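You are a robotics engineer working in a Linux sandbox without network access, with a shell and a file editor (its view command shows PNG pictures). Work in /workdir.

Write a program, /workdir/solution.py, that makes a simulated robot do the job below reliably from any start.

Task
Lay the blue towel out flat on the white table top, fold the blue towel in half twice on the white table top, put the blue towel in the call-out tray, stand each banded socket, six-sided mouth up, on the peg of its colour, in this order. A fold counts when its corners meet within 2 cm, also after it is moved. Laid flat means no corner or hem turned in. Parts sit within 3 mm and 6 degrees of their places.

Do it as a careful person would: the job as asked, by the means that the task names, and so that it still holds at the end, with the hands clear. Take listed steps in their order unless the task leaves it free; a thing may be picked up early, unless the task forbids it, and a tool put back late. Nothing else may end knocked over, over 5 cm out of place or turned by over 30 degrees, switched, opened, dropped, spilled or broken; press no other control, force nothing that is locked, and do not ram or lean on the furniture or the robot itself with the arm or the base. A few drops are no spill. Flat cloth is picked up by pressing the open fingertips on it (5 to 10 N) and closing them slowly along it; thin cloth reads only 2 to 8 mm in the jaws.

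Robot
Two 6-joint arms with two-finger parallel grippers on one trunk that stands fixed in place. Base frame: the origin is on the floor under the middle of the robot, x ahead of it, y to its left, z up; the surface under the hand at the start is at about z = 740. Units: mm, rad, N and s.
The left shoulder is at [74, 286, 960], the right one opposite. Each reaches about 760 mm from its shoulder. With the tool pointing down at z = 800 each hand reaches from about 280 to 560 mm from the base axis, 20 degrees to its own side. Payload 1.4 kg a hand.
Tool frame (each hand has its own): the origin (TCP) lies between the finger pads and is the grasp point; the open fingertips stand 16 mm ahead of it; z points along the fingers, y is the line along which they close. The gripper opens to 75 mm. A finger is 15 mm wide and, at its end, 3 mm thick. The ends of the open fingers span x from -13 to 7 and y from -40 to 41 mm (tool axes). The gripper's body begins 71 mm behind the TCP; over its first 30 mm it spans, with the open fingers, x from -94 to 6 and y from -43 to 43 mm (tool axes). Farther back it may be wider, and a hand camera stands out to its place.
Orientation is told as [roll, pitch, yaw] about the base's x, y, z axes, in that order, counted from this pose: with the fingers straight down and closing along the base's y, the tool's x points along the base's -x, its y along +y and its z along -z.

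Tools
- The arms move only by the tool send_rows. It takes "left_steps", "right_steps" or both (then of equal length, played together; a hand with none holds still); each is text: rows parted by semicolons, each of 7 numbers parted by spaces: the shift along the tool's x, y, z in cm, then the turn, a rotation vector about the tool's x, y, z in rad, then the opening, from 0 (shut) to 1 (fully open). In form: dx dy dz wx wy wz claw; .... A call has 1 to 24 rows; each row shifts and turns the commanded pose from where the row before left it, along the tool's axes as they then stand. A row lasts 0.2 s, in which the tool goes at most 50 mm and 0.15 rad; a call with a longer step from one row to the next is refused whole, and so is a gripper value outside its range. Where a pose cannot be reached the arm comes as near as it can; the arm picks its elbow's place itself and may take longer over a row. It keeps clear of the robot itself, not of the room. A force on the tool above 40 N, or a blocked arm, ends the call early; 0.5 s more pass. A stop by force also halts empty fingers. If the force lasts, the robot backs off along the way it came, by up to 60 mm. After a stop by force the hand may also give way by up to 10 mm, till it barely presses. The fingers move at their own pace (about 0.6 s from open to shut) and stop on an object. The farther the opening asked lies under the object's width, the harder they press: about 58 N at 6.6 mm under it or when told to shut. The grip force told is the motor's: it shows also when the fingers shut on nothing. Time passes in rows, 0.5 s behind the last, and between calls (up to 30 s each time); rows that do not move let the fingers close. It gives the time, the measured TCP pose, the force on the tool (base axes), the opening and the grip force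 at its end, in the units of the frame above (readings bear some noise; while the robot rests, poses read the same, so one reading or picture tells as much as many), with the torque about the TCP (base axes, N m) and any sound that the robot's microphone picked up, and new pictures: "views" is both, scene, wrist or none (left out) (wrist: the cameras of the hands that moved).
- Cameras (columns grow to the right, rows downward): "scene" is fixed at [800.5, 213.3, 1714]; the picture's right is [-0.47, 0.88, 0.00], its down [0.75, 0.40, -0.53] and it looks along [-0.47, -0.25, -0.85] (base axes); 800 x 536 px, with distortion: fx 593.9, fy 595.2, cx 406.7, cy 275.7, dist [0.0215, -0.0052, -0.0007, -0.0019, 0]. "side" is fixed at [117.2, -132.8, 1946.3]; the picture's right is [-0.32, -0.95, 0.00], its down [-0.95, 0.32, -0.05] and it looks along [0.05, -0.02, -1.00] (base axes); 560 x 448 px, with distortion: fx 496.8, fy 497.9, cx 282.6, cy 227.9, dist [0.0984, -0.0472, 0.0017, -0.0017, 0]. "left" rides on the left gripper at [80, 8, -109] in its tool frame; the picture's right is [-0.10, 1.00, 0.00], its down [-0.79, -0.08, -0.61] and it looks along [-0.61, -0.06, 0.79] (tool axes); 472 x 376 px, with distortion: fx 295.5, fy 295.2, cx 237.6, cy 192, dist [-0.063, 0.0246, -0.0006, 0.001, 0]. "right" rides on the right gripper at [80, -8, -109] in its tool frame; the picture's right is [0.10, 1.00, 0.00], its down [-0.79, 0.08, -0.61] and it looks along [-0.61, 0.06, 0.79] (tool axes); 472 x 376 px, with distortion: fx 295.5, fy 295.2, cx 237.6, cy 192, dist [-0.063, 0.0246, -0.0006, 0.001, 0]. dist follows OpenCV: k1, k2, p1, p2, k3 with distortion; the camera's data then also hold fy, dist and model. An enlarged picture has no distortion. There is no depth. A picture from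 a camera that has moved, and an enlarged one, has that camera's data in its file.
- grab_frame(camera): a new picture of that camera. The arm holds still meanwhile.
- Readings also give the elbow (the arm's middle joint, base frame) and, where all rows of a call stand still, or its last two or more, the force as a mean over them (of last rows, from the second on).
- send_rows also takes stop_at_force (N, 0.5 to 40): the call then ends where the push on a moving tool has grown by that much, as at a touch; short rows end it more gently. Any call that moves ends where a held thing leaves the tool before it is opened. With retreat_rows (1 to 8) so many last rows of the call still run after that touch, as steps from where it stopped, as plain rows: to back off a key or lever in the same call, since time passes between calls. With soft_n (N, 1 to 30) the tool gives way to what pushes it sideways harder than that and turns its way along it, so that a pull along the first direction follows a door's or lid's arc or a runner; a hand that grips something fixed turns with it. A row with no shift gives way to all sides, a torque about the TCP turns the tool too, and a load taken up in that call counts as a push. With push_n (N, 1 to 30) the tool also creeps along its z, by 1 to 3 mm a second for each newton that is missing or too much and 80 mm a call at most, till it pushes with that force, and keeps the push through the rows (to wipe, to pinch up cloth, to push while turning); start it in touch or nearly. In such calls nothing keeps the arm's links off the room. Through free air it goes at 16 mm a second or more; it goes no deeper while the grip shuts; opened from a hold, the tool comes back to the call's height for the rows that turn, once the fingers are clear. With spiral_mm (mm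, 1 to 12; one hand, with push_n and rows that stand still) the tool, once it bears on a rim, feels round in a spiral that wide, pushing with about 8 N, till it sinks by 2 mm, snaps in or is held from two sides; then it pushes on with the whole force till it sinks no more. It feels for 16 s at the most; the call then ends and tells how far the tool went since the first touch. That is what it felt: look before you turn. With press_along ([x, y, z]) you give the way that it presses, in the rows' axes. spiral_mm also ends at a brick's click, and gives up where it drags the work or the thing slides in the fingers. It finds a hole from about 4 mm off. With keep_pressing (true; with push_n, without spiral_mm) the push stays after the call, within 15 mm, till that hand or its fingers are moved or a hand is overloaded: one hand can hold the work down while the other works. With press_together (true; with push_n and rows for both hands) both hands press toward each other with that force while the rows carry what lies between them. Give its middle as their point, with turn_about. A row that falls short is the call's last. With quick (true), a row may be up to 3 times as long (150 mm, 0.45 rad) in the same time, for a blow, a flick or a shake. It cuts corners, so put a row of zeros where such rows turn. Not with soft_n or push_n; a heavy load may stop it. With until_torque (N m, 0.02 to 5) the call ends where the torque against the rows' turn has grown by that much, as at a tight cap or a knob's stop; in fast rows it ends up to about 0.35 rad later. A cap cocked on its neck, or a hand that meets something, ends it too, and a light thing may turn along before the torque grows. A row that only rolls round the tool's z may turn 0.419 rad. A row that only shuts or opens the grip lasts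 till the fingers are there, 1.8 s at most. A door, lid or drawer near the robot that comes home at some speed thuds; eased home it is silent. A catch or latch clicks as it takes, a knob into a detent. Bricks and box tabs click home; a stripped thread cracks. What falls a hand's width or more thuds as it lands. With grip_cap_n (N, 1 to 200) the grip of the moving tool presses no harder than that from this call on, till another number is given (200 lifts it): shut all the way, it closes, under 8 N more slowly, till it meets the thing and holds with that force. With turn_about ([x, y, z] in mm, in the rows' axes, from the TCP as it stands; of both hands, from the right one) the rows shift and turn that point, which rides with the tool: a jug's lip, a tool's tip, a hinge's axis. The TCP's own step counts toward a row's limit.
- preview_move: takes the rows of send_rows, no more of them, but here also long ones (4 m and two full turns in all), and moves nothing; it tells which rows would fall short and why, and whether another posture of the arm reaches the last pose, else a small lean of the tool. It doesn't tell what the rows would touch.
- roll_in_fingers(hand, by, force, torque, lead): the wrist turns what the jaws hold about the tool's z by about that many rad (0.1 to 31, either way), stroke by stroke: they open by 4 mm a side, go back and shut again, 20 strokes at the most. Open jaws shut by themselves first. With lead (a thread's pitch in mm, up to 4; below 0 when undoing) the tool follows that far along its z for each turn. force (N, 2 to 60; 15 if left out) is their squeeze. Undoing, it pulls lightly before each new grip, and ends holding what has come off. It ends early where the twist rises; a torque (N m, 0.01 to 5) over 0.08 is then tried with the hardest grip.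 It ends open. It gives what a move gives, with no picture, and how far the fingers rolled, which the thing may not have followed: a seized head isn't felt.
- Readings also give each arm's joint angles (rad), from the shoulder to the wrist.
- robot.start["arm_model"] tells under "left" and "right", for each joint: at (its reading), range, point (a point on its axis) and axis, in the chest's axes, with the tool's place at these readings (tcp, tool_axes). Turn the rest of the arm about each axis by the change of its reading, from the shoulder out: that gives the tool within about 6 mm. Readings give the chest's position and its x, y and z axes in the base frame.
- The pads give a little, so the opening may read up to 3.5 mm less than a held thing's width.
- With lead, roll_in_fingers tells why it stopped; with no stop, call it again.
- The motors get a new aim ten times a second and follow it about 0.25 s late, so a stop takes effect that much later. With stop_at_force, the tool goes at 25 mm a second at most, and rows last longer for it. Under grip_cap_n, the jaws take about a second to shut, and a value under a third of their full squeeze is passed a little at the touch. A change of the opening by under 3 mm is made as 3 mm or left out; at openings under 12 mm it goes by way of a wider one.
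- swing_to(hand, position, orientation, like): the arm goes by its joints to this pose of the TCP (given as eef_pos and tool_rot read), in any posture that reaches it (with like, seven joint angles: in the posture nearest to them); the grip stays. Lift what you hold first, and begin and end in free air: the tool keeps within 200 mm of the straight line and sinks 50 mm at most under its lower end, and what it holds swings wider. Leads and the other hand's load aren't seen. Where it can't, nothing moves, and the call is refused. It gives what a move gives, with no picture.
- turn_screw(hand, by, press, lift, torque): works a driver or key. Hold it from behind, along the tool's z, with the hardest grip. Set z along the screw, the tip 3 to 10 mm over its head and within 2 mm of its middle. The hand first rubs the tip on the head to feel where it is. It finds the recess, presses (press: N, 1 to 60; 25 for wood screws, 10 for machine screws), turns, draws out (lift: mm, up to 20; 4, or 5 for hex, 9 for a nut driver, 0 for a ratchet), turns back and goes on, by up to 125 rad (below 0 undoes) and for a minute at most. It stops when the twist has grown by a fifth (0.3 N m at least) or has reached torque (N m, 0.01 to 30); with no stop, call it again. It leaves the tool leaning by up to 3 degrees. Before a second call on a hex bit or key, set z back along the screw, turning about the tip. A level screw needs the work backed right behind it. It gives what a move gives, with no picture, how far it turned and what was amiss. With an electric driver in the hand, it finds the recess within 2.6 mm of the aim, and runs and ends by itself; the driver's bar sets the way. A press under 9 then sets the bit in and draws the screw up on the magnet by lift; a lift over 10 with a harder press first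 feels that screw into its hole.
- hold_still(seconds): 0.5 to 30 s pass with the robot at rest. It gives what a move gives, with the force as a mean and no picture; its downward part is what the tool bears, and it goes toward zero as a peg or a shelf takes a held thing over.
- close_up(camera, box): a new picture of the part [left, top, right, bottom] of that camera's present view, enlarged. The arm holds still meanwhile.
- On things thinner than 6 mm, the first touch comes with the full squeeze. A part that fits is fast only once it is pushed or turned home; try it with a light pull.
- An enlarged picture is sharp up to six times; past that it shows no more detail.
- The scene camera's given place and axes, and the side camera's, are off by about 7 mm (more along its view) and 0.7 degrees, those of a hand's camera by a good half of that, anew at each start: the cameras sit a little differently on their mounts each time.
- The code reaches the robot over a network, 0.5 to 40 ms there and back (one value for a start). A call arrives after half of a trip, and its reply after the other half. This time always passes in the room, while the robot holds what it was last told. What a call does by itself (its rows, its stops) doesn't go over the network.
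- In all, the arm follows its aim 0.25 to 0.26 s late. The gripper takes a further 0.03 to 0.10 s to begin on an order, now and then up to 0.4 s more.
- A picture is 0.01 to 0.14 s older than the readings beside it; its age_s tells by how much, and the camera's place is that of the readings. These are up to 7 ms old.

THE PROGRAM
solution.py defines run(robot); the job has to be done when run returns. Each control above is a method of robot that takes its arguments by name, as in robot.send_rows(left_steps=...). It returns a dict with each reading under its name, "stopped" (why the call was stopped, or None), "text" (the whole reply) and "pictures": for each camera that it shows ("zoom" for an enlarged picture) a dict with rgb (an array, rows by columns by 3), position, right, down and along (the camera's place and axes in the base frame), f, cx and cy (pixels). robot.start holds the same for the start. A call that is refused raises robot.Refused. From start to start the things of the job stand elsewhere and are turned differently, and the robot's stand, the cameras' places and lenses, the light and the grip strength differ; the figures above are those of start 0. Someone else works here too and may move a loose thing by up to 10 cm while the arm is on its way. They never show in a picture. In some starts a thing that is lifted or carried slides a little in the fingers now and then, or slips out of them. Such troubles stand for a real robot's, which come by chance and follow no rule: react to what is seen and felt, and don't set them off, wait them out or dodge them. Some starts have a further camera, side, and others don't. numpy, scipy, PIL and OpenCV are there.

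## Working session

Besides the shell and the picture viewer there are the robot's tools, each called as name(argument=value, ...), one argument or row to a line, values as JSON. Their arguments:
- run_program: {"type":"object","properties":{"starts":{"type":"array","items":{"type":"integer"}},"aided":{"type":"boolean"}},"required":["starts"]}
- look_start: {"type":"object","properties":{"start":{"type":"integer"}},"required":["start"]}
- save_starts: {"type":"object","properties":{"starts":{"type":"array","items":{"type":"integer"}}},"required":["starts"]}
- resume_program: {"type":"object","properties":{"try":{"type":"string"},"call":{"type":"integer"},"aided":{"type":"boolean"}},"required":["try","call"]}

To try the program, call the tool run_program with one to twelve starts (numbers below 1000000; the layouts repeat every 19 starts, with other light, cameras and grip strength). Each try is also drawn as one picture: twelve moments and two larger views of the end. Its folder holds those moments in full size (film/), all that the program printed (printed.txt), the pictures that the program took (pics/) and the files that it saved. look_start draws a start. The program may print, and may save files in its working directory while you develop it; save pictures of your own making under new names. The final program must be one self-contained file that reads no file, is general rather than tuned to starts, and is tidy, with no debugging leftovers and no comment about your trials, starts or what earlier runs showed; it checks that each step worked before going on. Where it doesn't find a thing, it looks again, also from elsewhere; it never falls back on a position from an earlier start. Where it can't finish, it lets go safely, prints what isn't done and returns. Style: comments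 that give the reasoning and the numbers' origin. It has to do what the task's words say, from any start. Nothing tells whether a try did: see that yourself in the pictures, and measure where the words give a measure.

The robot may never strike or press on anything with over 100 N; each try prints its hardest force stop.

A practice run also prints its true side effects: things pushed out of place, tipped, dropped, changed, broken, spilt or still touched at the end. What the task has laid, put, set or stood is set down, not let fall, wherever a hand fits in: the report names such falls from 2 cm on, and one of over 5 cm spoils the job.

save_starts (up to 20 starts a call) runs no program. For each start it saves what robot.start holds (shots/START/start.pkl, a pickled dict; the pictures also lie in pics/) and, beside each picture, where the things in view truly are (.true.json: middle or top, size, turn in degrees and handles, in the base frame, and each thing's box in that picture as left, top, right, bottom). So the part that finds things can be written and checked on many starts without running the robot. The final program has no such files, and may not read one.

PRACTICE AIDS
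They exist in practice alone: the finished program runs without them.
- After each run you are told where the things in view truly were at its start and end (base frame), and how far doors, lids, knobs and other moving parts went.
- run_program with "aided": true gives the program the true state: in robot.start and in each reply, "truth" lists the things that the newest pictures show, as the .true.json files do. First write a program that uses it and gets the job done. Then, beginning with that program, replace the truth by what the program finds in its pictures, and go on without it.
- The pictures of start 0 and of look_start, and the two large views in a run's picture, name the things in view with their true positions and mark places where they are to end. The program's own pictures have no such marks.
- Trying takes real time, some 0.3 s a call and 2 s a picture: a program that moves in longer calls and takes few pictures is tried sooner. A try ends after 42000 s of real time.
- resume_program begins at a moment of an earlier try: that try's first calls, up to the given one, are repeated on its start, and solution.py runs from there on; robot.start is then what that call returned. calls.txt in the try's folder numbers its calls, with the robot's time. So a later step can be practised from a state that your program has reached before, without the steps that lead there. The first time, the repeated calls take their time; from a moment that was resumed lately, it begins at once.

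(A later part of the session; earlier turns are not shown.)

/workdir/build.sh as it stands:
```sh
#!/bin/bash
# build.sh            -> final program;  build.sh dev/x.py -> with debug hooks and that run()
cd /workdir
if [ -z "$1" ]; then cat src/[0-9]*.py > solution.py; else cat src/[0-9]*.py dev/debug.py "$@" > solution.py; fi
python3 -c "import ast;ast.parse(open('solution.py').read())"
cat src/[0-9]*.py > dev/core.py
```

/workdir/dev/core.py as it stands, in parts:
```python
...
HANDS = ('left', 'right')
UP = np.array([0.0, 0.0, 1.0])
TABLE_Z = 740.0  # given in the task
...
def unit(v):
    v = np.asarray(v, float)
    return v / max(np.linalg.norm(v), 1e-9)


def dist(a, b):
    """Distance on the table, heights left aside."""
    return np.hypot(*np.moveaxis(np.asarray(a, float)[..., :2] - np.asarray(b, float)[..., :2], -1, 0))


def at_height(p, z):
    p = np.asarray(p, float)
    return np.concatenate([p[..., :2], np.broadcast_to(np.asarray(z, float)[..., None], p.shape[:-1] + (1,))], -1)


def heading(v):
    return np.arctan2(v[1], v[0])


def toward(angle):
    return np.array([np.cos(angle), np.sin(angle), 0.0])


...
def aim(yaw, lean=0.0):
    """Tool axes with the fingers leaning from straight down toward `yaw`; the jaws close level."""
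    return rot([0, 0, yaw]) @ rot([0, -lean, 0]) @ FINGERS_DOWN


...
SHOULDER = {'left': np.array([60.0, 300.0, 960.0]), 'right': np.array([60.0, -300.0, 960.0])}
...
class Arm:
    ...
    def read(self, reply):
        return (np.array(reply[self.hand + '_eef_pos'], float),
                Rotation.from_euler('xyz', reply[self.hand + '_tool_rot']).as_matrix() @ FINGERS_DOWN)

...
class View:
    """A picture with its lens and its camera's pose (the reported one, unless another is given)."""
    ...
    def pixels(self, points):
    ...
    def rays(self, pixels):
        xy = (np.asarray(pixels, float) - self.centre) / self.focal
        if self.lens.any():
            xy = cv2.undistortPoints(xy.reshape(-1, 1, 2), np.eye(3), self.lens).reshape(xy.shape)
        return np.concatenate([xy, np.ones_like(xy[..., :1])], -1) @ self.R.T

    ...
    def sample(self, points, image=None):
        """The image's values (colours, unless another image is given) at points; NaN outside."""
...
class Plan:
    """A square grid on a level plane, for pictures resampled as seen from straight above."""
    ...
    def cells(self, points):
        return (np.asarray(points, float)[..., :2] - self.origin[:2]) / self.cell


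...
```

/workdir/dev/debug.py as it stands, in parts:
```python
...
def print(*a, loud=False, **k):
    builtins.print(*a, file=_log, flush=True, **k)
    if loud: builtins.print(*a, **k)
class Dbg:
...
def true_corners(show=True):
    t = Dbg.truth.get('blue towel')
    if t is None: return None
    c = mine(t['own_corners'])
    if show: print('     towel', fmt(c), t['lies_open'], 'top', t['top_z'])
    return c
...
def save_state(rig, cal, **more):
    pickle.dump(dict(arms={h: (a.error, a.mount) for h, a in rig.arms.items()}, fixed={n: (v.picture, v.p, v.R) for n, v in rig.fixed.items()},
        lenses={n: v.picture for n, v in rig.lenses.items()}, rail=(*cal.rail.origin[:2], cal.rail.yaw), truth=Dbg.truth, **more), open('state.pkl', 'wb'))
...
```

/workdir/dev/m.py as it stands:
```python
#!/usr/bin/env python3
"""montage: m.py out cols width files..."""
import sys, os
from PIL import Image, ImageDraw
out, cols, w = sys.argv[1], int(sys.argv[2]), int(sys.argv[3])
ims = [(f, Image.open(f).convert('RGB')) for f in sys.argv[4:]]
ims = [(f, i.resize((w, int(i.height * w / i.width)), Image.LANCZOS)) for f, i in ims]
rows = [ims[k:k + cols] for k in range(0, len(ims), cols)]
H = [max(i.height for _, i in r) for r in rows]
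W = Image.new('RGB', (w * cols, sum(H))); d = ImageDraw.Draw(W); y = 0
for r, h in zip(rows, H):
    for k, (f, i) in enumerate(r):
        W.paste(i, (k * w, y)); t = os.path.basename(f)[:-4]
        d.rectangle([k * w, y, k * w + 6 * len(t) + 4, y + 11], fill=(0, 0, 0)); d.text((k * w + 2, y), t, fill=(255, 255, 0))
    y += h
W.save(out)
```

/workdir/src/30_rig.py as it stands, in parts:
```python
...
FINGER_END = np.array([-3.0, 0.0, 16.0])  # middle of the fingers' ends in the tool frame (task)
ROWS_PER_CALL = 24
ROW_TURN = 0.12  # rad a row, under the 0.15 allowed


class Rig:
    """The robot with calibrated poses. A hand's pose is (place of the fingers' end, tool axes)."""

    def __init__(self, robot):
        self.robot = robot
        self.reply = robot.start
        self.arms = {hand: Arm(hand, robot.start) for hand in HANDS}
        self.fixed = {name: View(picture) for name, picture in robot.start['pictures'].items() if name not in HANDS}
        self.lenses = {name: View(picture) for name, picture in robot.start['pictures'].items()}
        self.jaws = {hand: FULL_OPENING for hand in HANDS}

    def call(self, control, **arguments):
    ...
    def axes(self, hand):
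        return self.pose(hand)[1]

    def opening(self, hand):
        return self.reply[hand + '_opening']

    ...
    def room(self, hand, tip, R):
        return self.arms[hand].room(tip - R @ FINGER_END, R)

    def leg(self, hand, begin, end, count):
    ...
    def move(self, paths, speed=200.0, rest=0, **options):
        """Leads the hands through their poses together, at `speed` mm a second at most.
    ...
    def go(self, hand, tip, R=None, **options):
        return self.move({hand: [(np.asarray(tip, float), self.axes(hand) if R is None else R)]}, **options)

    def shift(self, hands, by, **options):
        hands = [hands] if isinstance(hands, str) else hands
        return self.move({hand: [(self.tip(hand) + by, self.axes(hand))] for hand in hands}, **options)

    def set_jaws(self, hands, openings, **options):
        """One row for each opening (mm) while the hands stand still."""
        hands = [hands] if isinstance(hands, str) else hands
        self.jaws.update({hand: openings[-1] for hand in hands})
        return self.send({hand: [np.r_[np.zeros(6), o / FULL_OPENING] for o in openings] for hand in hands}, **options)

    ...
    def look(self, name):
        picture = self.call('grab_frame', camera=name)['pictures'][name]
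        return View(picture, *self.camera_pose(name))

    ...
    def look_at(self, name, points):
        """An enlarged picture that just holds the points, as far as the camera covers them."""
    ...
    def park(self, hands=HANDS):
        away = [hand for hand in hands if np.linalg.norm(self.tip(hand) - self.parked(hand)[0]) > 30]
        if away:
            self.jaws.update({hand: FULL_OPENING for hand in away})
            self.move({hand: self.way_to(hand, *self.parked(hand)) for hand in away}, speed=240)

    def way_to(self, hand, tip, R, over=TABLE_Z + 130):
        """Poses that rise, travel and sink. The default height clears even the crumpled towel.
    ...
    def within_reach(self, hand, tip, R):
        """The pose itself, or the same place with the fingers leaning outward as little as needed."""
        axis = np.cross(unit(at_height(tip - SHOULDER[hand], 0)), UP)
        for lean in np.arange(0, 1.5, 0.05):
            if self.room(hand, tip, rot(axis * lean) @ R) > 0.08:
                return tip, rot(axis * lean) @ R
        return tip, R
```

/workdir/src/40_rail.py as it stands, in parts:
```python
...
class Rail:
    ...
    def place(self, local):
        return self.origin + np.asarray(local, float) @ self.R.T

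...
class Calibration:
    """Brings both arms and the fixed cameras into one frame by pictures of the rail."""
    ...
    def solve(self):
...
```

View /workdir/tmp/a.png

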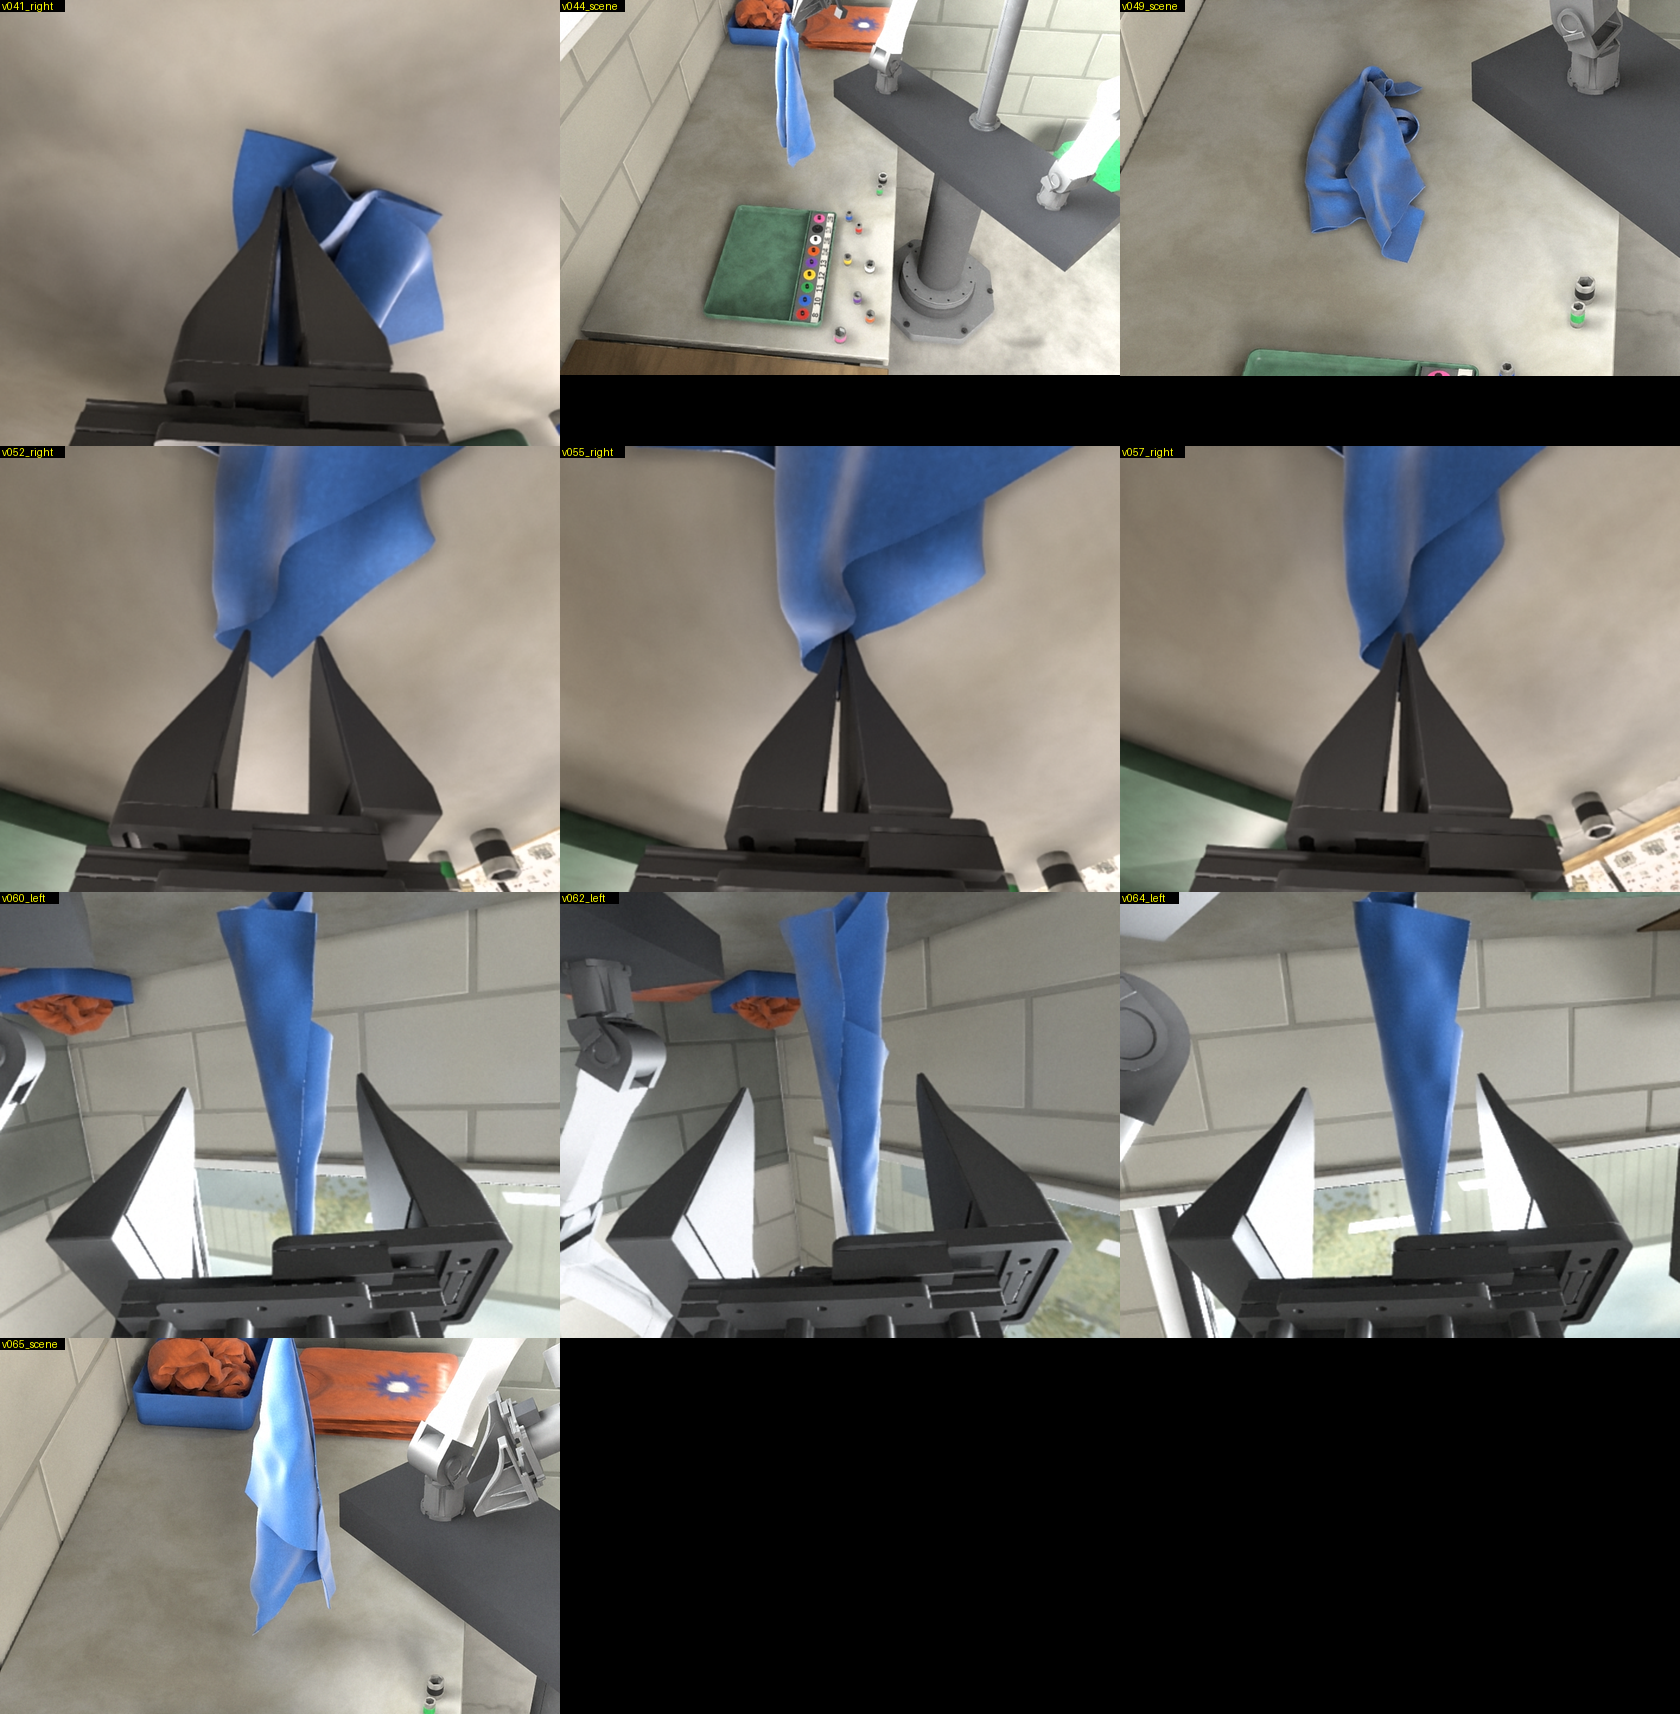

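```bash
cd /workdir
cat > dev/off.py <<'EOF'
import sys, pickle, glob, json
sys.path.insert(0, '/workdir/dev')
from core import *
np.set_printoptions(suppress=True, linewidth=200, precision=1)
def fmt(a, n=0):
    a = np.round(np.asarray(a, float), n)
    return str((a.astype(int) if n == 0 else a).tolist()).replace(' ', '')
def views(run):
    out = {}
    for d in pickle.load(open('/workdir/runs/%s/views.pkl' % run, 'rb')):
        pic = dict(d['pic']); im = cv2.imread('/workdir/runs/%s/v%03d_%s.png' % (run, d['n'], d['name']))
        if im is None: continue
        pic['rgb'] = im[..., ::-1].copy()
        v = View(pic, d['p'], d['R']); v.d = d; v.name = d['name']; v.n = d['n']; out[d['n']] = v
    return out
def start(n): return pickle.load(open('/workdir/shots/%d/start.pkl' % n, 'rb'))
def save(name, rgb): cv2.imwrite('/workdir/tmp/' + name, np.clip(np.nan_to_num(rgb), 0, 255).astype(np.uint8)[..., ::-1])
EOF
python3 - <<'EOF'
import sys; sys.path.insert(0,'/workdir/dev')
from off import *
ims=[]
for n,cam in ((7,'scene'),(0,'scene'),(2,'scene'),(2,'side')):
    s=start(n); v=View(s['pictures'][cam]); im=cv2.resize(v.rgb,None,fx=1.2,fy=1.2)
    for z,col in ((900,(255,0,0)),(840,(0,255,0))):
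        P=np.array([(x,y,z) for x,y in((-100,-370),(100,-370),(100,370),(-100,370))],float)
        cv2.polylines(im,[np.int32(v.pixels(P)*1.2)],True,col,1)
    save('c%d%s.png'%(n,cam),im)
EOF
python3 dev/m.py tmp/a.png 2 800 tmp/c7scene.png tmp/c0scene.png tmp/c2scene.png tmp/c2side.png
```

```text
(no output)
```

View /workdir/tmp/a.png

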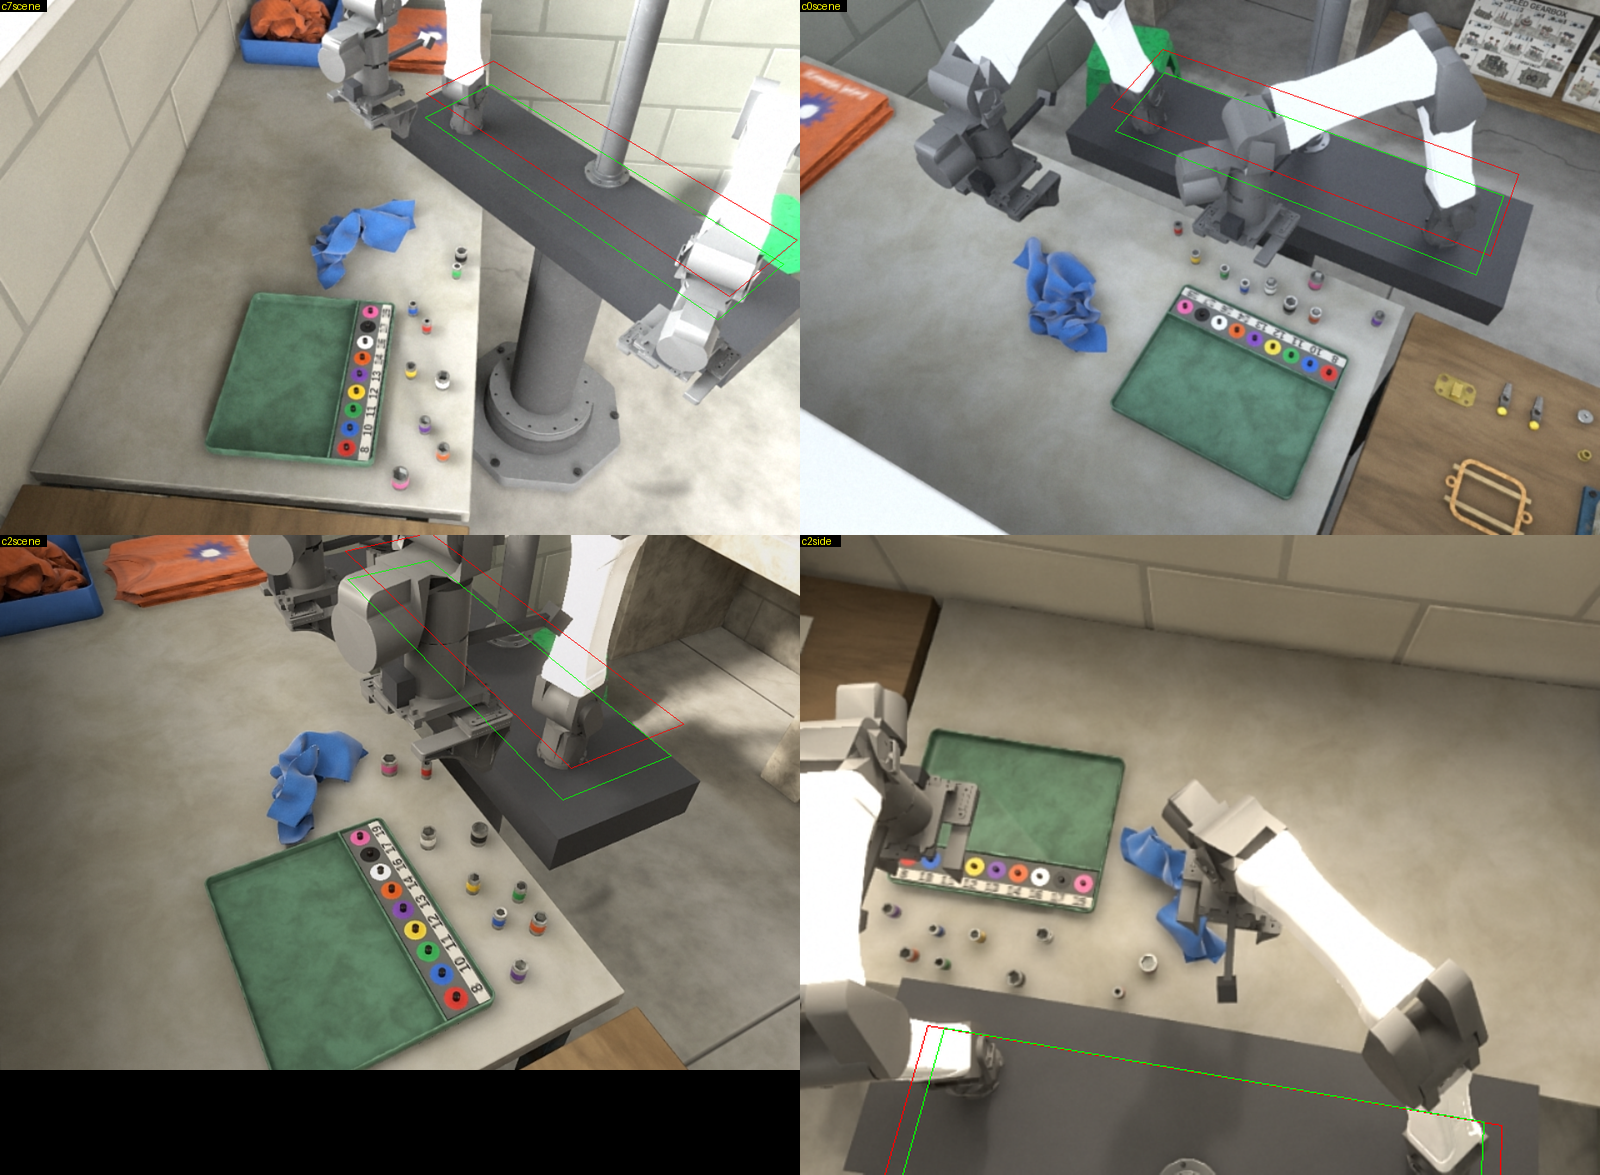

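```bash
cd /workdir && python3 - <<'EOF'
import sys; sys.path.insert(0,'/workdir/dev')
from off import *
def tri(obs):
    A=np.zeros((3,3));b=np.zeros(3)
    for v,px in obs:
        d=unit(v.rays(np.array(px,float))); M=np.eye(3)-np.outer(d,d); A+=M;b+=M@v.p
    return np.linalg.solve(A,b)
s2=start(2);s0=start(0);s7=start(7)
a,b,c,d=View(s2['pictures']['scene']),View(s2['pictures']['side']),View(s0['pictures']['scene']),View(s7['pictures']['scene'])
print('FL top',tri([(a,(553,300)),(b,(72,311)),(c,(701,309))]))
print('FL bot',tri([(a,(550,335)),(c,(688,324))]))
print('FR top',tri([(c,(268,134)),(d,(390,113))]), tri([(c,(268,134)),(b,(517,386))]))
print('FR bot',tri([(c,(272,153)),(d,(392,137))]))
print('BL top',tri([(a,(699,246)),(c,(733,204))]))
for n in range(19):
    s=start(n); print(n, s['chest position'] if 'chest position' in s else [k for k in s], fmt(s['pictures']['scene']['position']), 'side' in s['pictures'] and fmt(s['pictures']['side']['position']))
EOF
```

```text
FL top [158.8 426.8 858.9]
FL bot [146.3 424.3 778.6]
FR top [ 114.  -483.3  795.2] [ 159.2 -438.9  849.3]
FR bot [  84.2 -516.6  694.3]
BL top [-109.   423.   833.1]
0 [-0.1, 0.0, 960.0] [800,213,1714] [117,-133,1946]
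1 [-0.0, -0.1, 960.0] [754,205,1675] [97,-114,1870]
2 [0.1, 0.0, 960.0] [576,808,1457] [103,8,1845]
3 [0.1, -0.1, 960.0] [473,456,1683] [96,-36,2217]
4 [-0.1, -0.1, 960.0] [833,590,1549] [359,-50,1868]
5 [-0.3, -0.0, 960.0] [1572,470,1882] [60,145,1839]
6 [0.0, 0.0, 960.0] [778,750,1426] [289,-168,2209]
7 [-0.0, 0.1, 960.0] [981,623,1776] [469,-248,2215]
8 [0.0, -0.0, 960.0] [763,-834,1495] [671,-220,1796]
9 [0.1, 0.0, 960.0] [774,-412,1700] [-16,-6,1840]
10 [-0.1, -0.2, 959.9] [989,132,1578] [804,-180,2146]
11 [-0.0, 0.1, 960.0] [453,983,1886] [414,-228,2206]
12 [-0.0, -0.2, 959.7] [803,-609,1385] [255,-123,1854]
13 [0.0, 0.1, 960.0] [756,780,1778] [108,226,1811]
14 [-0.0, 0.2, 960.0] [792,541,1586] [691,-168,2143]
15 [0.2, -0.1, 960.1] [696,569,1624] [389,-251,2184]
16 [0.0, 0.0, 960.0] [572,477,1486] [129,-182,1865]
17 [0.0, 0.3, 960.0] [796,170,1627] [185,-116,1870]
18 [0.0, -0.1, 960.0] [836,672,1499] [487,7,2229]
```

```bash
cd /workdir
python3 - <<'EOF'
import re
p='/workdir/src/30_rig.py'; s=open(p).read()
s=s.replace('''ROW_TURN = 0.12  # rad a row, under the 0.15 allowed
''','''ROW_TURN = 0.12  # rad a row, under the 0.15 allowed
CHEST = np.array([[-130.0, -430.0, 780.0], [150.0, 430.0, 850.0]])  # the block that bears the arms, from pictures
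# Corners of the gripper's body (task), of the wrist behind it and of the camera's case, in the tool frame.
HAND_HULL = np.array([(x, y, z) for xs, half, zs in (((-94, 20), 45, (-71, -101)), ((-85, 0), 40, (-140, -200)),
                                                      ((66, 97), 24, (-95, -125))) for x in xs for y in (-half, half) for z in zs], float)


def chest_gap(points):
    return np.linalg.norm(np.maximum(np.maximum(CHEST[0] - points, points - CHEST[1]), 0), axis=-1)


def hull(tip, R):
    return tip + (HAND_HULL - FINGER_END) @ R.T
''')
s=s.replace('''        return self.arms[hand].room(tip - R @ FINGER_END, R)
''','''        """How freely the hand takes the pose: rad to a joint's stop, with 100 mm to chest or table counted as 1."""
        points = hull(tip, R)
        gap = min(chest_gap(np.vstack([points, tip])).min() - 5, points[:, 2].min() - TABLE_Z)
        return min(self.arms[hand].room(tip - R @ FINGER_END, R), gap / 100)
''')
open(p,'w').write(s)
EOF
cat > dev/pc.py <<'EOF'
def blue_mask(view):
    rgb = cv2.GaussianBlur(view.rgb.astype(np.float32), (0, 0), 0.8) + 4
    r, g, b = np.moveaxis(rgb, -1, 0)
    return (np.log(b / r) > 0.3) & (np.log(b / g) > 0.15)
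def footprint(views, centre, half=420, z=742):
    plan = Plan(at_height(centre, z), half, 1.5)
    s = np.array([view.sample(plan.points(), blue_mask(view)) for view in views])
    m = (np.nan_to_num(s) > 0.5).any(0) & ~(np.nan_to_num(s, nan=1) < 0.5).any(0)
    m = ndimage.binary_opening(m, iterations=2)
    lab, n = ndimage.label(m); m = lab == np.bincount(lab[lab > 0]).argmax()
    return plan, ndimage.binary_fill_holes(m)
def box(c, r, z0=740, z1=760): return [(c[0] + a, c[1] + b, z) for a in (-r, r) for b in (-r, r) for z in (z0, z1)]
def best_aim(rig, hand, tip, want, slack=1.0):
    """nearest yaw to want, least lean"""
    best = None
    for lean in np.arange(0, 1.5, 0.05):
        for d in np.arange(-1.6, 1.61, 0.1):
            cost = lean + abs(d) * 0.5 / slack
            if best and cost >= best[0]: continue
            R = aim(want + d, lean)
            if min(rig.room(hand, tip, R), rig.room(hand, tip + UP * 40, R)) > 0.08: best = cost, R
    return best and best[1]
def yaw_of(R): return heading(np.cross(R[:, 1], UP))
def pinch_spot(plan, m, corner, R, o=26, inset=7):
    d = ndimage.distance_transform_edt(m) * plan.cell
    P = plan.place(np.argwhere(d > inset)[:, ::-1]); P = P[dist(P, corner) < 90]
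    def depth(Q): c = plan.cells(Q); return ndimage.map_coordinates(d, [c[:, 1], c[:, 0]], order=1)
    y = R[:, 1] * (o / 2 + 1.5)
    ok = (depth(P + y) > inset) & (depth(P - y) > inset)
    if not ok.any(): return None
    return P[ok][dist(P[ok], corner).argmin()]
def pinch(rig, hand, corner, R, plan, m, o=26, force=6, refine=True):
    tip = pinch_spot(plan, m, corner, R, o, 10)
    if refine:
        rig.jaws[hand] = 75
        back = at_height(tip - 25 * toward(yaw_of(R)), TABLE_Z + 70)
        if rig.room(hand, back, R) < 0.03: back = at_height(tip, TABLE_Z + 70)
        rig.move({hand: rig.way_to(hand, back, R)}, rest=1)
        v = rig.look(hand)
        pl, mm = footprint([v], tip, 110)
        t2 = pinch_spot(pl, mm, corner, R, o)
        print('   refine', fmt(tip), t2 is not None and fmt(t2))
        if t2 is not None and dist(t2, tip) < 25: tip = t2
        rig.jaws[hand] = o
        rig.go(hand, at_height(tip, TABLE_Z + 10), R, speed=120)
    else:
        rig.jaws[hand] = o
        rig.move({hand: rig.way_to(hand, at_height(tip, TABLE_Z + 12), R)})
    down = [float(v) for v in R.T @ -UP]
    rig.set_jaws(hand, [o] * 6, push_n=force, press_along=down)
    rig.look(hand)
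    gs = list(np.linspace(o, 0, 6))[1:] + [0]
    r = rig.set_jaws(hand, gs, push_n=force, press_along=down)
    if r['stopped']: rig.set_jaws(hand, [0, 0], push_n=force, press_along=down)
    rig.shift(hand, UP * 25, speed=100)
    return rig.opening(hand) > 0.6
def release(rig, hands, o=30):
    rig.set_jaws(hands, [o]); rig.shift(hands, UP * 50, speed=120)
def overview(rig, c, r=330):
    rig.park()
    vs = [rig.look_at(n, box(c, r)) for n in rig.fixed]
    return footprint(vs, c), true_corners()
def pose_at(rig, hand, p, want=None):
    p = np.asarray(p, float)
    R = best_aim(rig, hand, p, heading(p - SHOULDER[hand]) if want is None else want)
    if R is None: print('   UNREACHABLE', hand, fmt(p)); R = aim(heading(p - SHOULDER[hand]), 1.3)
    return p, R
EOF
cat > dev/p8.py <<'EOF'
def two_hand(rig, cal, span0, yl, height, test=False):
    """both hold; lift, stretch, lay toward the robot"""
    xf = 520
    def poses(x, z, span): return {'left': pose_at(rig, 'left', [x, yl, z]), 'right': pose_at(rig, 'right', [x, yl - span, z])}
    z = TABLE_Z + height
    rig.move({h: [rig.within_reach(h, at_height(rig.tip(h), 900), rig.axes(h)), p] for h, p in poses(xf - 60, z, span0).items()}, speed=160, rest=1)
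    true_corners()
    d = unit(rig.tip('right') - rig.tip('left'))
    for k in range(12):
        r = rig.shift('right', d * 60, speed=25, stop_at_force=6)
        print('   span', round(float(np.linalg.norm(rig.tip('right') - rig.tip('left'))), 1), fmt(r['left_force'], 1), fmt(r['right_force'], 1), rig.opening('left'), rig.opening('right'))
        if r['stopped'] or min(rig.opening(h) for h in HANDS) < 0.5 or np.linalg.norm(rig.tip('right') - rig.tip('left')) > 540: break
    true_corners(); rig.look('scene')
    span = np.linalg.norm(rig.tip('right') - rig.tip('left')) - 6
    a, b, c = poses(xf, z, span), poses(260, TABLE_Z + 20, span), poses(250, TABLE_Z + 4, span)
    rig.move({h: [a[h]] for h in HANDS}, speed=120, rest=2)
    rig.move({h: [b[h], c[h]] for h in HANDS}, speed=120)
    true_corners()
    release(rig, HANDS)

def run(robot):
    rig = Rig(robot); cal = Calibration(rig); Dbg.verbose = False
    cal.run(); save_state(rig, cal); Dbg.verbose = True; print('calibrated at', Dbg.n)
    c = true_corners(); mid = c.mean(0)
    yl = min(cal.rail.origin[1] - 215, 120); C = np.array([390, yl - 220, 740.])
    (plan, m), c = overview(rig, mid)
    P = plan.place(np.argwhere(m)[:, ::-1]); end = P[P[:, 1].argmin()]
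    for k in range(3):
        if pinch(rig, 'right', end, pose_at(rig, 'right', end)[1], plan, m, refine=k > 0): break
    A = pose_at(rig, 'right', [400, yl - 60, 1260]); B = pose_at(rig, 'right', [380, yl - 520, 750])
    rig.move({'right': [rig.within_reach('right', at_height(end, 950), rig.axes('right')), A]}, rest=3); true_corners()
    rig.move({'right': [B]}, speed=160); release(rig, 'right')
    (plan, m), c = overview(rig, C); print('laid at', Dbg.n)
    P = plan.place(np.argwhere(m)[:, ::-1]); tail = P[dist(P, B[0]).argmax()]; head = P[dist(P, tail).argmax()]
    for h, p in (('left', tail), ('right', head)):
        for k in range(3):
            if pinch(rig, h, p, pose_at(rig, h, p)[1], plan, m): break
    two_hand(rig, cal, dist(rig.tip('left'), rig.tip('right')) - 20, yl, 300)
    (plan, m), c = overview(rig, C); print('diag at', Dbg.n)
    pairs = [(i, (i + s) % 4) for i in range(4) for s in (1, -1) if c[i][1] > c[(i + s) % 4][1] + 200]
    P = plan.place(np.argwhere(m & ~ndimage.binary_erosion(m))[:, ::-1])
    pairs.sort(key=lambda ij: dist(P, c[ij[0]]).min() + dist(P, c[ij[1]]).min() - 0.1 * dist(c[ij[0]], c[ij[1]]))
    print(pairs)
    for h, i in zip(HANDS, pairs[0]):
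        for k in range(3):
            if pinch(rig, h, c[i], pose_at(rig, h, c[i])[1], plan, m): break
    two_hand(rig, cal, dist(rig.tip('left'), rig.tip('right')) - 20, yl, 320)
    (plan, m), c = overview(rig, C); print('flat at', Dbg.n)
EOF
./build.sh dev/pc.py dev/p8.py
```

```text
(no output)
```

run_program(
  starts=[2,11,12,14,15,18],
  aided=true,
)

```text
start 2: the program ran to its end; ended at 208 s after 128 calls; force stops 0; side effects: none; picture: runs/010_start2/film.png
truly, at the start (base frame, mm): blue towel middle [380.0, 92.0, 767.0], its own corners [[462.0, 195.0, 753.0], [400.0, 82.0, 741.0], [299.0, -4.0, 742.0], [324.0, 102.0, 741.0]], 16% lying open; white table top top [500.0, -170.0, 740.0], turned 90.0 degrees; call-out tray top [479.0, 380.0, 744.0], turned -90.0 degrees; red banded socket middle [196.0, 151.0, 755.0], turned 7.0 degrees; blue banded socket middle [246.0, 448.0, 755.0], turned 126.0 degrees; green banded socket middle [198.0, 424.0, 755.0], turned -66.0 degrees; yellow banded socket middle [247.0, 384.0, 755.0], turned -179.0 degrees; purple banded socket middle [266.0, 524.0, 755.0], turned -11.0 degrees; orange banded socket middle [204.0, 477.0, 755.0], turned -163.0 degrees; white banded socket middle [264.0, 282.0, 755.0], turned -129.0 degrees; black banded socket middle [192.0, 309.0, 755.0], turned 75.0 degrees; pink banded socket middle [246.0, 113.0, 755.0], turned -145.0 degrees; call-out tray middle [445.0, 380.0, 754.0], turned -90.0 degrees
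truly, at the end (base frame, mm): blue towel middle [454.0, 102.0, 756.0], its own corners [[251.0, 89.0, 741.0], [528.0, 142.0, 775.0], [387.0, 81.0, 741.0], [569.0, 10.0, 745.0]], 24% lying open; white table top top [500.0, -170.0, 740.0], turned 90.0 degrees; call-out tray top [479.0, 380.0, 744.0], turned -90.0 degrees; red banded socket middle [196.0, 151.0, 755.0], turned 7.0 degrees; blue banded socket middle [246.0, 448.0, 755.0], turned 126.0 degrees; green banded socket middle [198.0, 424.0, 755.0], turned -66.0 degrees; yellow banded socket middle [247.0, 384.0, 755.0], turned -179.0 degrees; purple banded socket middle [266.0, 524.0, 755.0], turned -11.0 degrees; orange banded socket middle [204.0, 477.0, 755.0], turned -163.0 degrees; white banded socket middle [264.0, 282.0, 755.0], turned -129.0 degrees; black banded socket middle [192.0, 309.0, 755.0], turned 75.0 degrees; pink banded socket middle [235.0, 107.0, 755.0], turned -145.0 degrees; call-out tray middle [445.0, 380.0, 754.0], turned -90.0 degrees

start 11: the program crashed; ended at 40 s after 28 calls; force stops 0; side effects: none; picture: runs/010_start11/film.png
truly, at the start (base frame, mm): blue towel middle [380.0, 81.0, 762.0], its own corners [[442.0, 212.0, 750.0], [391.0, 98.0, 741.0], [326.0, -54.0, 742.0], [319.0, 144.0, 741.0]], 26% lying open; white table top top [500.0, -170.0, 740.0], turned 90.0 degrees; call-out tray top [479.0, 380.0, 744.0], turned -90.0 degrees; red banded socket middle [186.0, 226.0, 755.0], turned 98.0 degrees; blue banded socket middle [188.0, 301.0, 755.0], turned -37.0 degrees; green banded socket middle [267.0, 415.0, 755.0], turned -116.0 degrees; yellow banded socket middle [253.0, 507.0, 755.0], turned -16.0 degrees; purple banded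 socket middle [233.0, 207.0, 755.0], turned -58.0 degrees; orange banded socket middle [184.0, 567.0, 755.0], turned -99.0 degrees; white banded socket middle [208.0, 497.0, 755.0], turned -42.0 degrees; black banded socket middle [271.0, 333.0, 755.0], turned -57.0 degrees; pink banded socket middle [261.0, 458.0, 755.0], turned -102.0 degrees; call-out tray middle [445.0, 380.0, 754.0], turned -90.0 degrees
truly, at the end (base frame, mm): blue towel middle [380.0, 81.0, 762.0], its own corners [[442.0, 212.0, 750.0], [391.0, 98.0, 741.0], [326.0, -54.0, 742.0], [319.0, 144.0, 741.0]], 26% lying open; white table top top [500.0, -170.0, 740.0], turned 90.0 degrees; call-out tray top [479.0, 380.0, 744.0], turned -90.0 degrees; red banded socket middle [186.0, 226.0, 755.0], turned 98.0 degrees; blue banded socket middle [188.0, 301.0, 755.0], turned -37.0 degrees; green banded socket middle [267.0, 415.0, 755.0], turned -116.0 degrees; yellow banded socket middle [253.0, 507.0, 755.0], turned -16.0 degrees; purple banded socket middle [233.0, 207.0, 755.0], turned -58.0 degrees; orange banded socket middle [184.0, 567.0, 755.0], turned -99.0 degrees; white banded socket middle [208.0, 497.0, 755.0], turned -42.0 degrees; black banded socket middle [271.0, 333.0, 755.0], turned -57.0 degrees; pink banded socket middle [261.0, 458.0, 755.0], turned -102.0 degrees; call-out tray middle [445.0, 380.0, 754.0], turned -90.0 degrees; guide plate middle [276.0, 725.0, 748.0], turned -90.0 degrees; rocker arm middle [254.0, 803.0, 745.0], turned -90.0 degrees; rocker arm middle [254.0, 855.0, 745.0], turned -90.0 degrees
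Traceback (most recent call last):
  File "solution.py", line 826, in run
    cal.run(); save_state(rig, cal); Dbg.verbose = True; print('calibrated at', Dbg.n)
    ~~~~~~~^^
  File "solution.py", line 573, in run
    self.calibrate(hand)
    ~~~~~~~~~~~~~~^^^^^^
  File "solution.py", line 635, in calibrate
    raise GiveUp('the %s hand could not be calibrated on the peg rail' % hand)
<run_path>.GiveUp: the right hand could not be calibrated on the peg rail

start 12: the program ran to its end; ended at 190 s after 114 calls; force stops 0; side effects: none; picture: runs/010_start12/film.png
truly, at the start (base frame, mm): blue towel middle [446.0, -2.0, 765.0], its own corners [[441.0, 145.0, 741.0], [458.0, 29.0, 741.0], [435.0, -140.0, 743.0], [379.0, 11.0, 741.0]], 20% lying open; white table top top [500.0, -170.0, 740.0], turned 90.0 degrees; call-out tray top [479.0, 380.0, 744.0], turned -90.0 degrees; red banded socket middle [198.0, 245.0, 755.0], turned -116.0 degrees; blue banded socket middle [268.0, 368.0, 755.0], turned 98.0 degrees; green banded socket middle [260.0, 501.0, 755.0], turned -94.0 degrees; yellow banded socket middle [227.0, 341.0, 755.0], turned -7.0 degrees; purple banded socket middle [256.0, 294.0, 755.0], turned -161.0 degrees; orange banded socket middle [275.0, 412.0, 755.0], turned 100.0 degrees; white banded socket middle [226.0, 136.0, 755.0], turned -1.0 degrees; black banded socket middle [210.0, 528.0, 755.0], turned 87.0 degrees; pink banded socket middle [220.0, 445.0, 755.0], turned -68.0 degrees; call-out tray middle [445.0, 380.0, 754.0], turned -90.0 degrees
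truly, at the end (base frame, mm): blue towel middle [396.0, 98.0, 754.0], its own corners [[297.0, 225.0, 742.0], [322.0, 197.0, 756.0], [460.0, -40.0, 742.0], [465.0, 25.0, 741.0]], 32% lying open; white table top top [500.0, -170.0, 740.0], turned 90.0 degrees; call-out tray top [479.0, 380.0, 744.0], turned -90.0 degrees; red banded socket middle [198.0, 245.0, 755.0], turned -116.0 degrees; blue banded socket middle [268.0, 368.0, 755.0], turned 98.0 degrees; green banded socket middle [260.0, 501.0, 755.0], turned -94.0 degrees; yellow banded socket middle [227.0, 341.0, 755.0], turned -7.0 degrees; purple banded socket middle [256.0, 294.0, 755.0], turned -161.0 degrees; orange banded socket middle [275.0, 412.0, 755.0], turned 100.0 degrees; white banded socket middle [226.0, 136.0, 755.0], turned -1.0 degrees; black banded socket middle [210.0, 528.0, 755.0], turned 87.0 degrees; pink banded socket middle [220.0, 445.0, 755.0], turned -68.0 degrees; guide plate middle [276.0, 725.0, 748.0], turned -90.0 degrees; rocker arm middle [254.0, 803.0, 745.0], turned -90.0 degrees; folded orange t-shirt middle [371.0, -739.0, 769.0], turned -89.0 degrees; call-out tray middle [445.0, 380.0, 754.0], turned -90.0 degrees

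start 14: the program crashed; ended at 177 s after 113 calls; force stops 0; side effects: none; picture: runs/010_start14/film.png
truly, at the start (base frame, mm): blue towel middle [379.0, 70.0, 763.0], its own corners [[417.0, 207.0, 741.0], [406.0, 109.0, 741.0], [339.0, -52.0, 744.0], [296.0, 69.0, 741.0]], 22% lying open; white table top top [500.0, -170.0, 740.0], turned 90.0 degrees; call-out tray top [479.0, 380.0, 744.0], turned -90.0 degrees; red banded socket middle [282.0, 381.0, 755.0], turned -83.0 degrees; blue banded socket middle [236.0, 185.0, 755.0], turned 115.0 degrees; green banded socket middle [286.0, 451.0, 755.0], turned 117.0 degrees; yellow banded socket middle [260.0, 523.0, 755.0], turned -179.0 degrees; purple banded socket middle [221.0, 355.0, 755.0], turned 144.0 degrees; orange banded socket middle [205.0, 489.0, 755.0], turned 65.0 degrees; white banded socket middle [279.0, 252.0, 755.0], turned 84.0 degrees; black banded socket middle [271.0, 333.0, 755.0], turned -120.0 degrees; pink banded socket middle [202.0, 409.0, 755.0], turned -42.0 degrees; call-out tray middle [445.0, 380.0, 754.0], turned -90.0 degrees
truly, at the end (base frame, mm): blue towel middle [377.0, 88.0, 756.0], its own corners [[429.0, 214.0, 741.0], [414.0, 127.0, 741.0], [316.0, -49.0, 741.0], [288.0, 90.0, 741.0]], 28% lying open; white table top top [500.0, -170.0, 740.0], turned 90.0 degrees; call-out tray top [479.0, 380.0, 744.0], turned -90.0 degrees; red banded socket middle [282.0, 381.0, 755.0], turned -83.0 degrees; blue banded socket middle [236.0, 185.0, 755.0], turned 115.0 degrees; green banded socket middle [286.0, 451.0, 755.0], turned 117.0 degrees; yellow banded socket middle [260.0, 523.0, 755.0], turned -179.0 degrees; purple banded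 socket middle [221.0, 355.0, 755.0], turned 144.0 degrees; orange banded socket middle [205.0, 489.0, 755.0], turned 65.0 degrees; white banded socket middle [279.0, 252.0, 755.0], turned 84.0 degrees; black banded socket middle [271.0, 333.0, 755.0], turned -120.0 degrees; pink banded socket middle [202.0, 409.0, 755.0], turned -42.0 degrees; guide plate middle [276.0, 725.0, 748.0], turned -90.0 degrees; rocker arm middle [254.0, 803.0, 745.0], turned -90.0 degrees; folded orange t-shirt middle [371.0, -739.0, 769.0], turned -89.0 degrees; folded orange t-shirt middle [388.0, -734.0, 749.0], turned -91.0 degrees
Traceback (most recent call last):
  File "solution.py", line 847, in run
    for h, i in zip(HANDS, pairs[0]):
                           ~~~~~^^^
IndexError: list index out of range

start 15: the program ran to its end; ended at 175 s after 105 calls; force stops 0; side effects: none; picture: runs/010_start15/film.png
truly, at the start (base frame, mm): blue towel middle [383.0, 101.0, 765.0], its own corners [[455.0, 214.0, 743.0], [404.0, 139.0, 741.0], [330.0, -45.0, 742.0], [309.0, 132.0, 741.0]], 21% lying open; white table top top [500.0, -170.0, 740.0], turned 90.0 degrees; call-out tray top [479.0, 380.0, 744.0], turned -90.0 degrees; red banded socket middle [272.0, 468.0, 755.0], turned -108.0 degrees; blue banded socket middle [237.0, 223.0, 755.0], turned 94.0 degrees; green banded socket middle [232.0, 360.0, 755.0], turned -119.0 degrees; yellow banded socket middle [271.0, 330.0, 755.0], turned 13.0 degrees; purple banded socket middle [200.0, 59.0, 755.0], turned 52.0 degrees; orange banded socket middle [213.0, 506.0, 755.0], turned -102.0 degrees; white banded socket middle [231.0, 300.0, 755.0], turned 97.0 degrees; black banded socket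 middle [272.0, 516.0, 755.0], turned -73.0 degrees; pink banded socket middle [204.0, 450.0, 755.0], turned -109.0 degrees; call-out tray middle [445.0, 380.0, 754.0], turned -90.0 degrees
truly, at the end (base frame, mm): blue towel middle [344.0, -18.0, 750.0], its own corners [[371.0, 153.0, 741.0], [290.0, 122.0, 742.0], [275.0, -199.0, 741.0], [396.0, -157.0, 741.0]], 44% lying open; white table top top [500.0, -170.0, 740.0], turned 90.0 degrees; call-out tray top [479.0, 380.0, 744.0], turned -90.0 degrees; red banded socket middle [272.0, 468.0, 755.0], turned -108.0 degrees; blue banded socket middle [237.0, 223.0, 755.0], turned 94.0 degrees; green banded socket middle [232.0, 360.0, 755.0], turned -119.0 degrees; yellow banded socket middle [271.0, 330.0, 755.0], turned 13.0 degrees; purple banded socket middle [200.0, 59.0, 755.0], turned 52.0 degrees; orange banded socket middle [213.0, 506.0, 755.0], turned -102.0 degrees; white banded socket middle [231.0, 300.0, 755.0], turned 97.0 degrees; black banded socket middle [272.0, 516.0, 755.0], turned -73.0 degrees; pink banded socket middle [204.0, 450.0, 755.0], turned -109.0 degrees; guide plate middle [276.0, 725.0, 748.0], turned -90.0 degrees; folded orange t-shirt middle [371.0, -739.0, 769.0], turned -89.0 degrees; rocker arm middle [254.0, 803.0, 745.0], turned -90.0 degrees; folded orange t-shirt middle [388.0, -734.0, 749.0], turned -91.0 degrees

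start 18: the program crashed; ended at 41 s after 28 calls; force stops 0; side effects: none; picture: runs/010_start18/film.png
truly, at the start (base frame, mm): blue towel middle [402.0, 44.0, 766.0], its own corners [[470.0, 172.0, 748.0], [417.0, 75.0, 742.0], [349.0, -57.0, 741.0], [312.0, 34.0, 742.0]], 17% lying open; white table top top [500.0, -170.0, 740.0], turned 90.0 degrees; call-out tray top [479.0, 380.0, 744.0], turned -90.0 degrees; red banded socket middle [213.0, 310.0, 755.0], turned -66.0 degrees; blue banded socket middle [194.0, 202.0, 755.0], turned 137.0 degrees; green banded socket middle [208.0, 358.0, 755.0], turned 32.0 degrees; yellow banded socket middle [263.0, 506.0, 755.0], turned -116.0 degrees; purple banded socket middle [242.0, 582.0, 755.0], turned 47.0 degrees; orange banded socket middle [277.0, 432.0, 755.0], turned -107.0 degrees; white banded socket middle [254.0, 385.0, 755.0], turned -157.0 degrees; black banded socket middle [270.0, 276.0, 755.0], turned -53.0 degrees; pink banded socket middle [215.0, 156.0, 755.0], turned 176.0 degrees; call-out tray middle [445.0, 380.0, 754.0], turned -90.0 degrees
truly, at the end (base frame, mm): blue towel middle [402.0, 44.0, 766.0], its own corners [[470.0, 172.0, 748.0], [417.0, 75.0, 742.0], [349.0, -57.0, 741.0], [312.0, 34.0, 742.0]], 17% lying open; white table top top [500.0, -170.0, 740.0], turned 90.0 degrees; call-out tray top [479.0, 380.0, 744.0], turned -90.0 degrees; red banded socket middle [213.0, 310.0, 755.0], turned -66.0 degrees; blue banded socket middle [194.0, 202.0, 755.0], turned 137.0 degrees; green banded socket middle [208.0, 358.0, 755.0], turned 32.0 degrees; yellow banded socket middle [263.0, 506.0, 755.0], turned -116.0 degrees; purple banded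 socket middle [242.0, 582.0, 755.0], turned 47.0 degrees; orange banded socket middle [277.0, 432.0, 755.0], turned -107.0 degrees; white banded socket middle [254.0, 385.0, 755.0], turned -157.0 degrees; black banded socket middle [270.0, 276.0, 755.0], turned -53.0 degrees; pink banded socket middle [215.0, 156.0, 755.0], turned 176.0 degrees; call-out tray middle [445.0, 380.0, 754.0], turned -90.0 degrees; guide plate middle [276.0, 725.0, 748.0], turned -90.0 degrees; rocker arm middle [254.0, 803.0, 745.0], turned -90.0 degrees; rocker arm middle [254.0, 855.0, 745.0], turned -90.0 degrees
Traceback (most recent call last):
  File "solution.py", line 826, in run
    cal.run(); save_state(rig, cal); Dbg.verbose = True; print('calibrated at', Dbg.n)
    ~~~~~~~^^
  File "solution.py", line 573, in run
    self.calibrate(hand)
    ~~~~~~~~~~~~~~^^^^^^
  File "solution.py", line 635, in calibrate
    raise GiveUp('the %s hand could not be calibrated on the peg rail' % hand)
<run_path>.GiveUp: the right hand could not be calibrated on the peg rail
```

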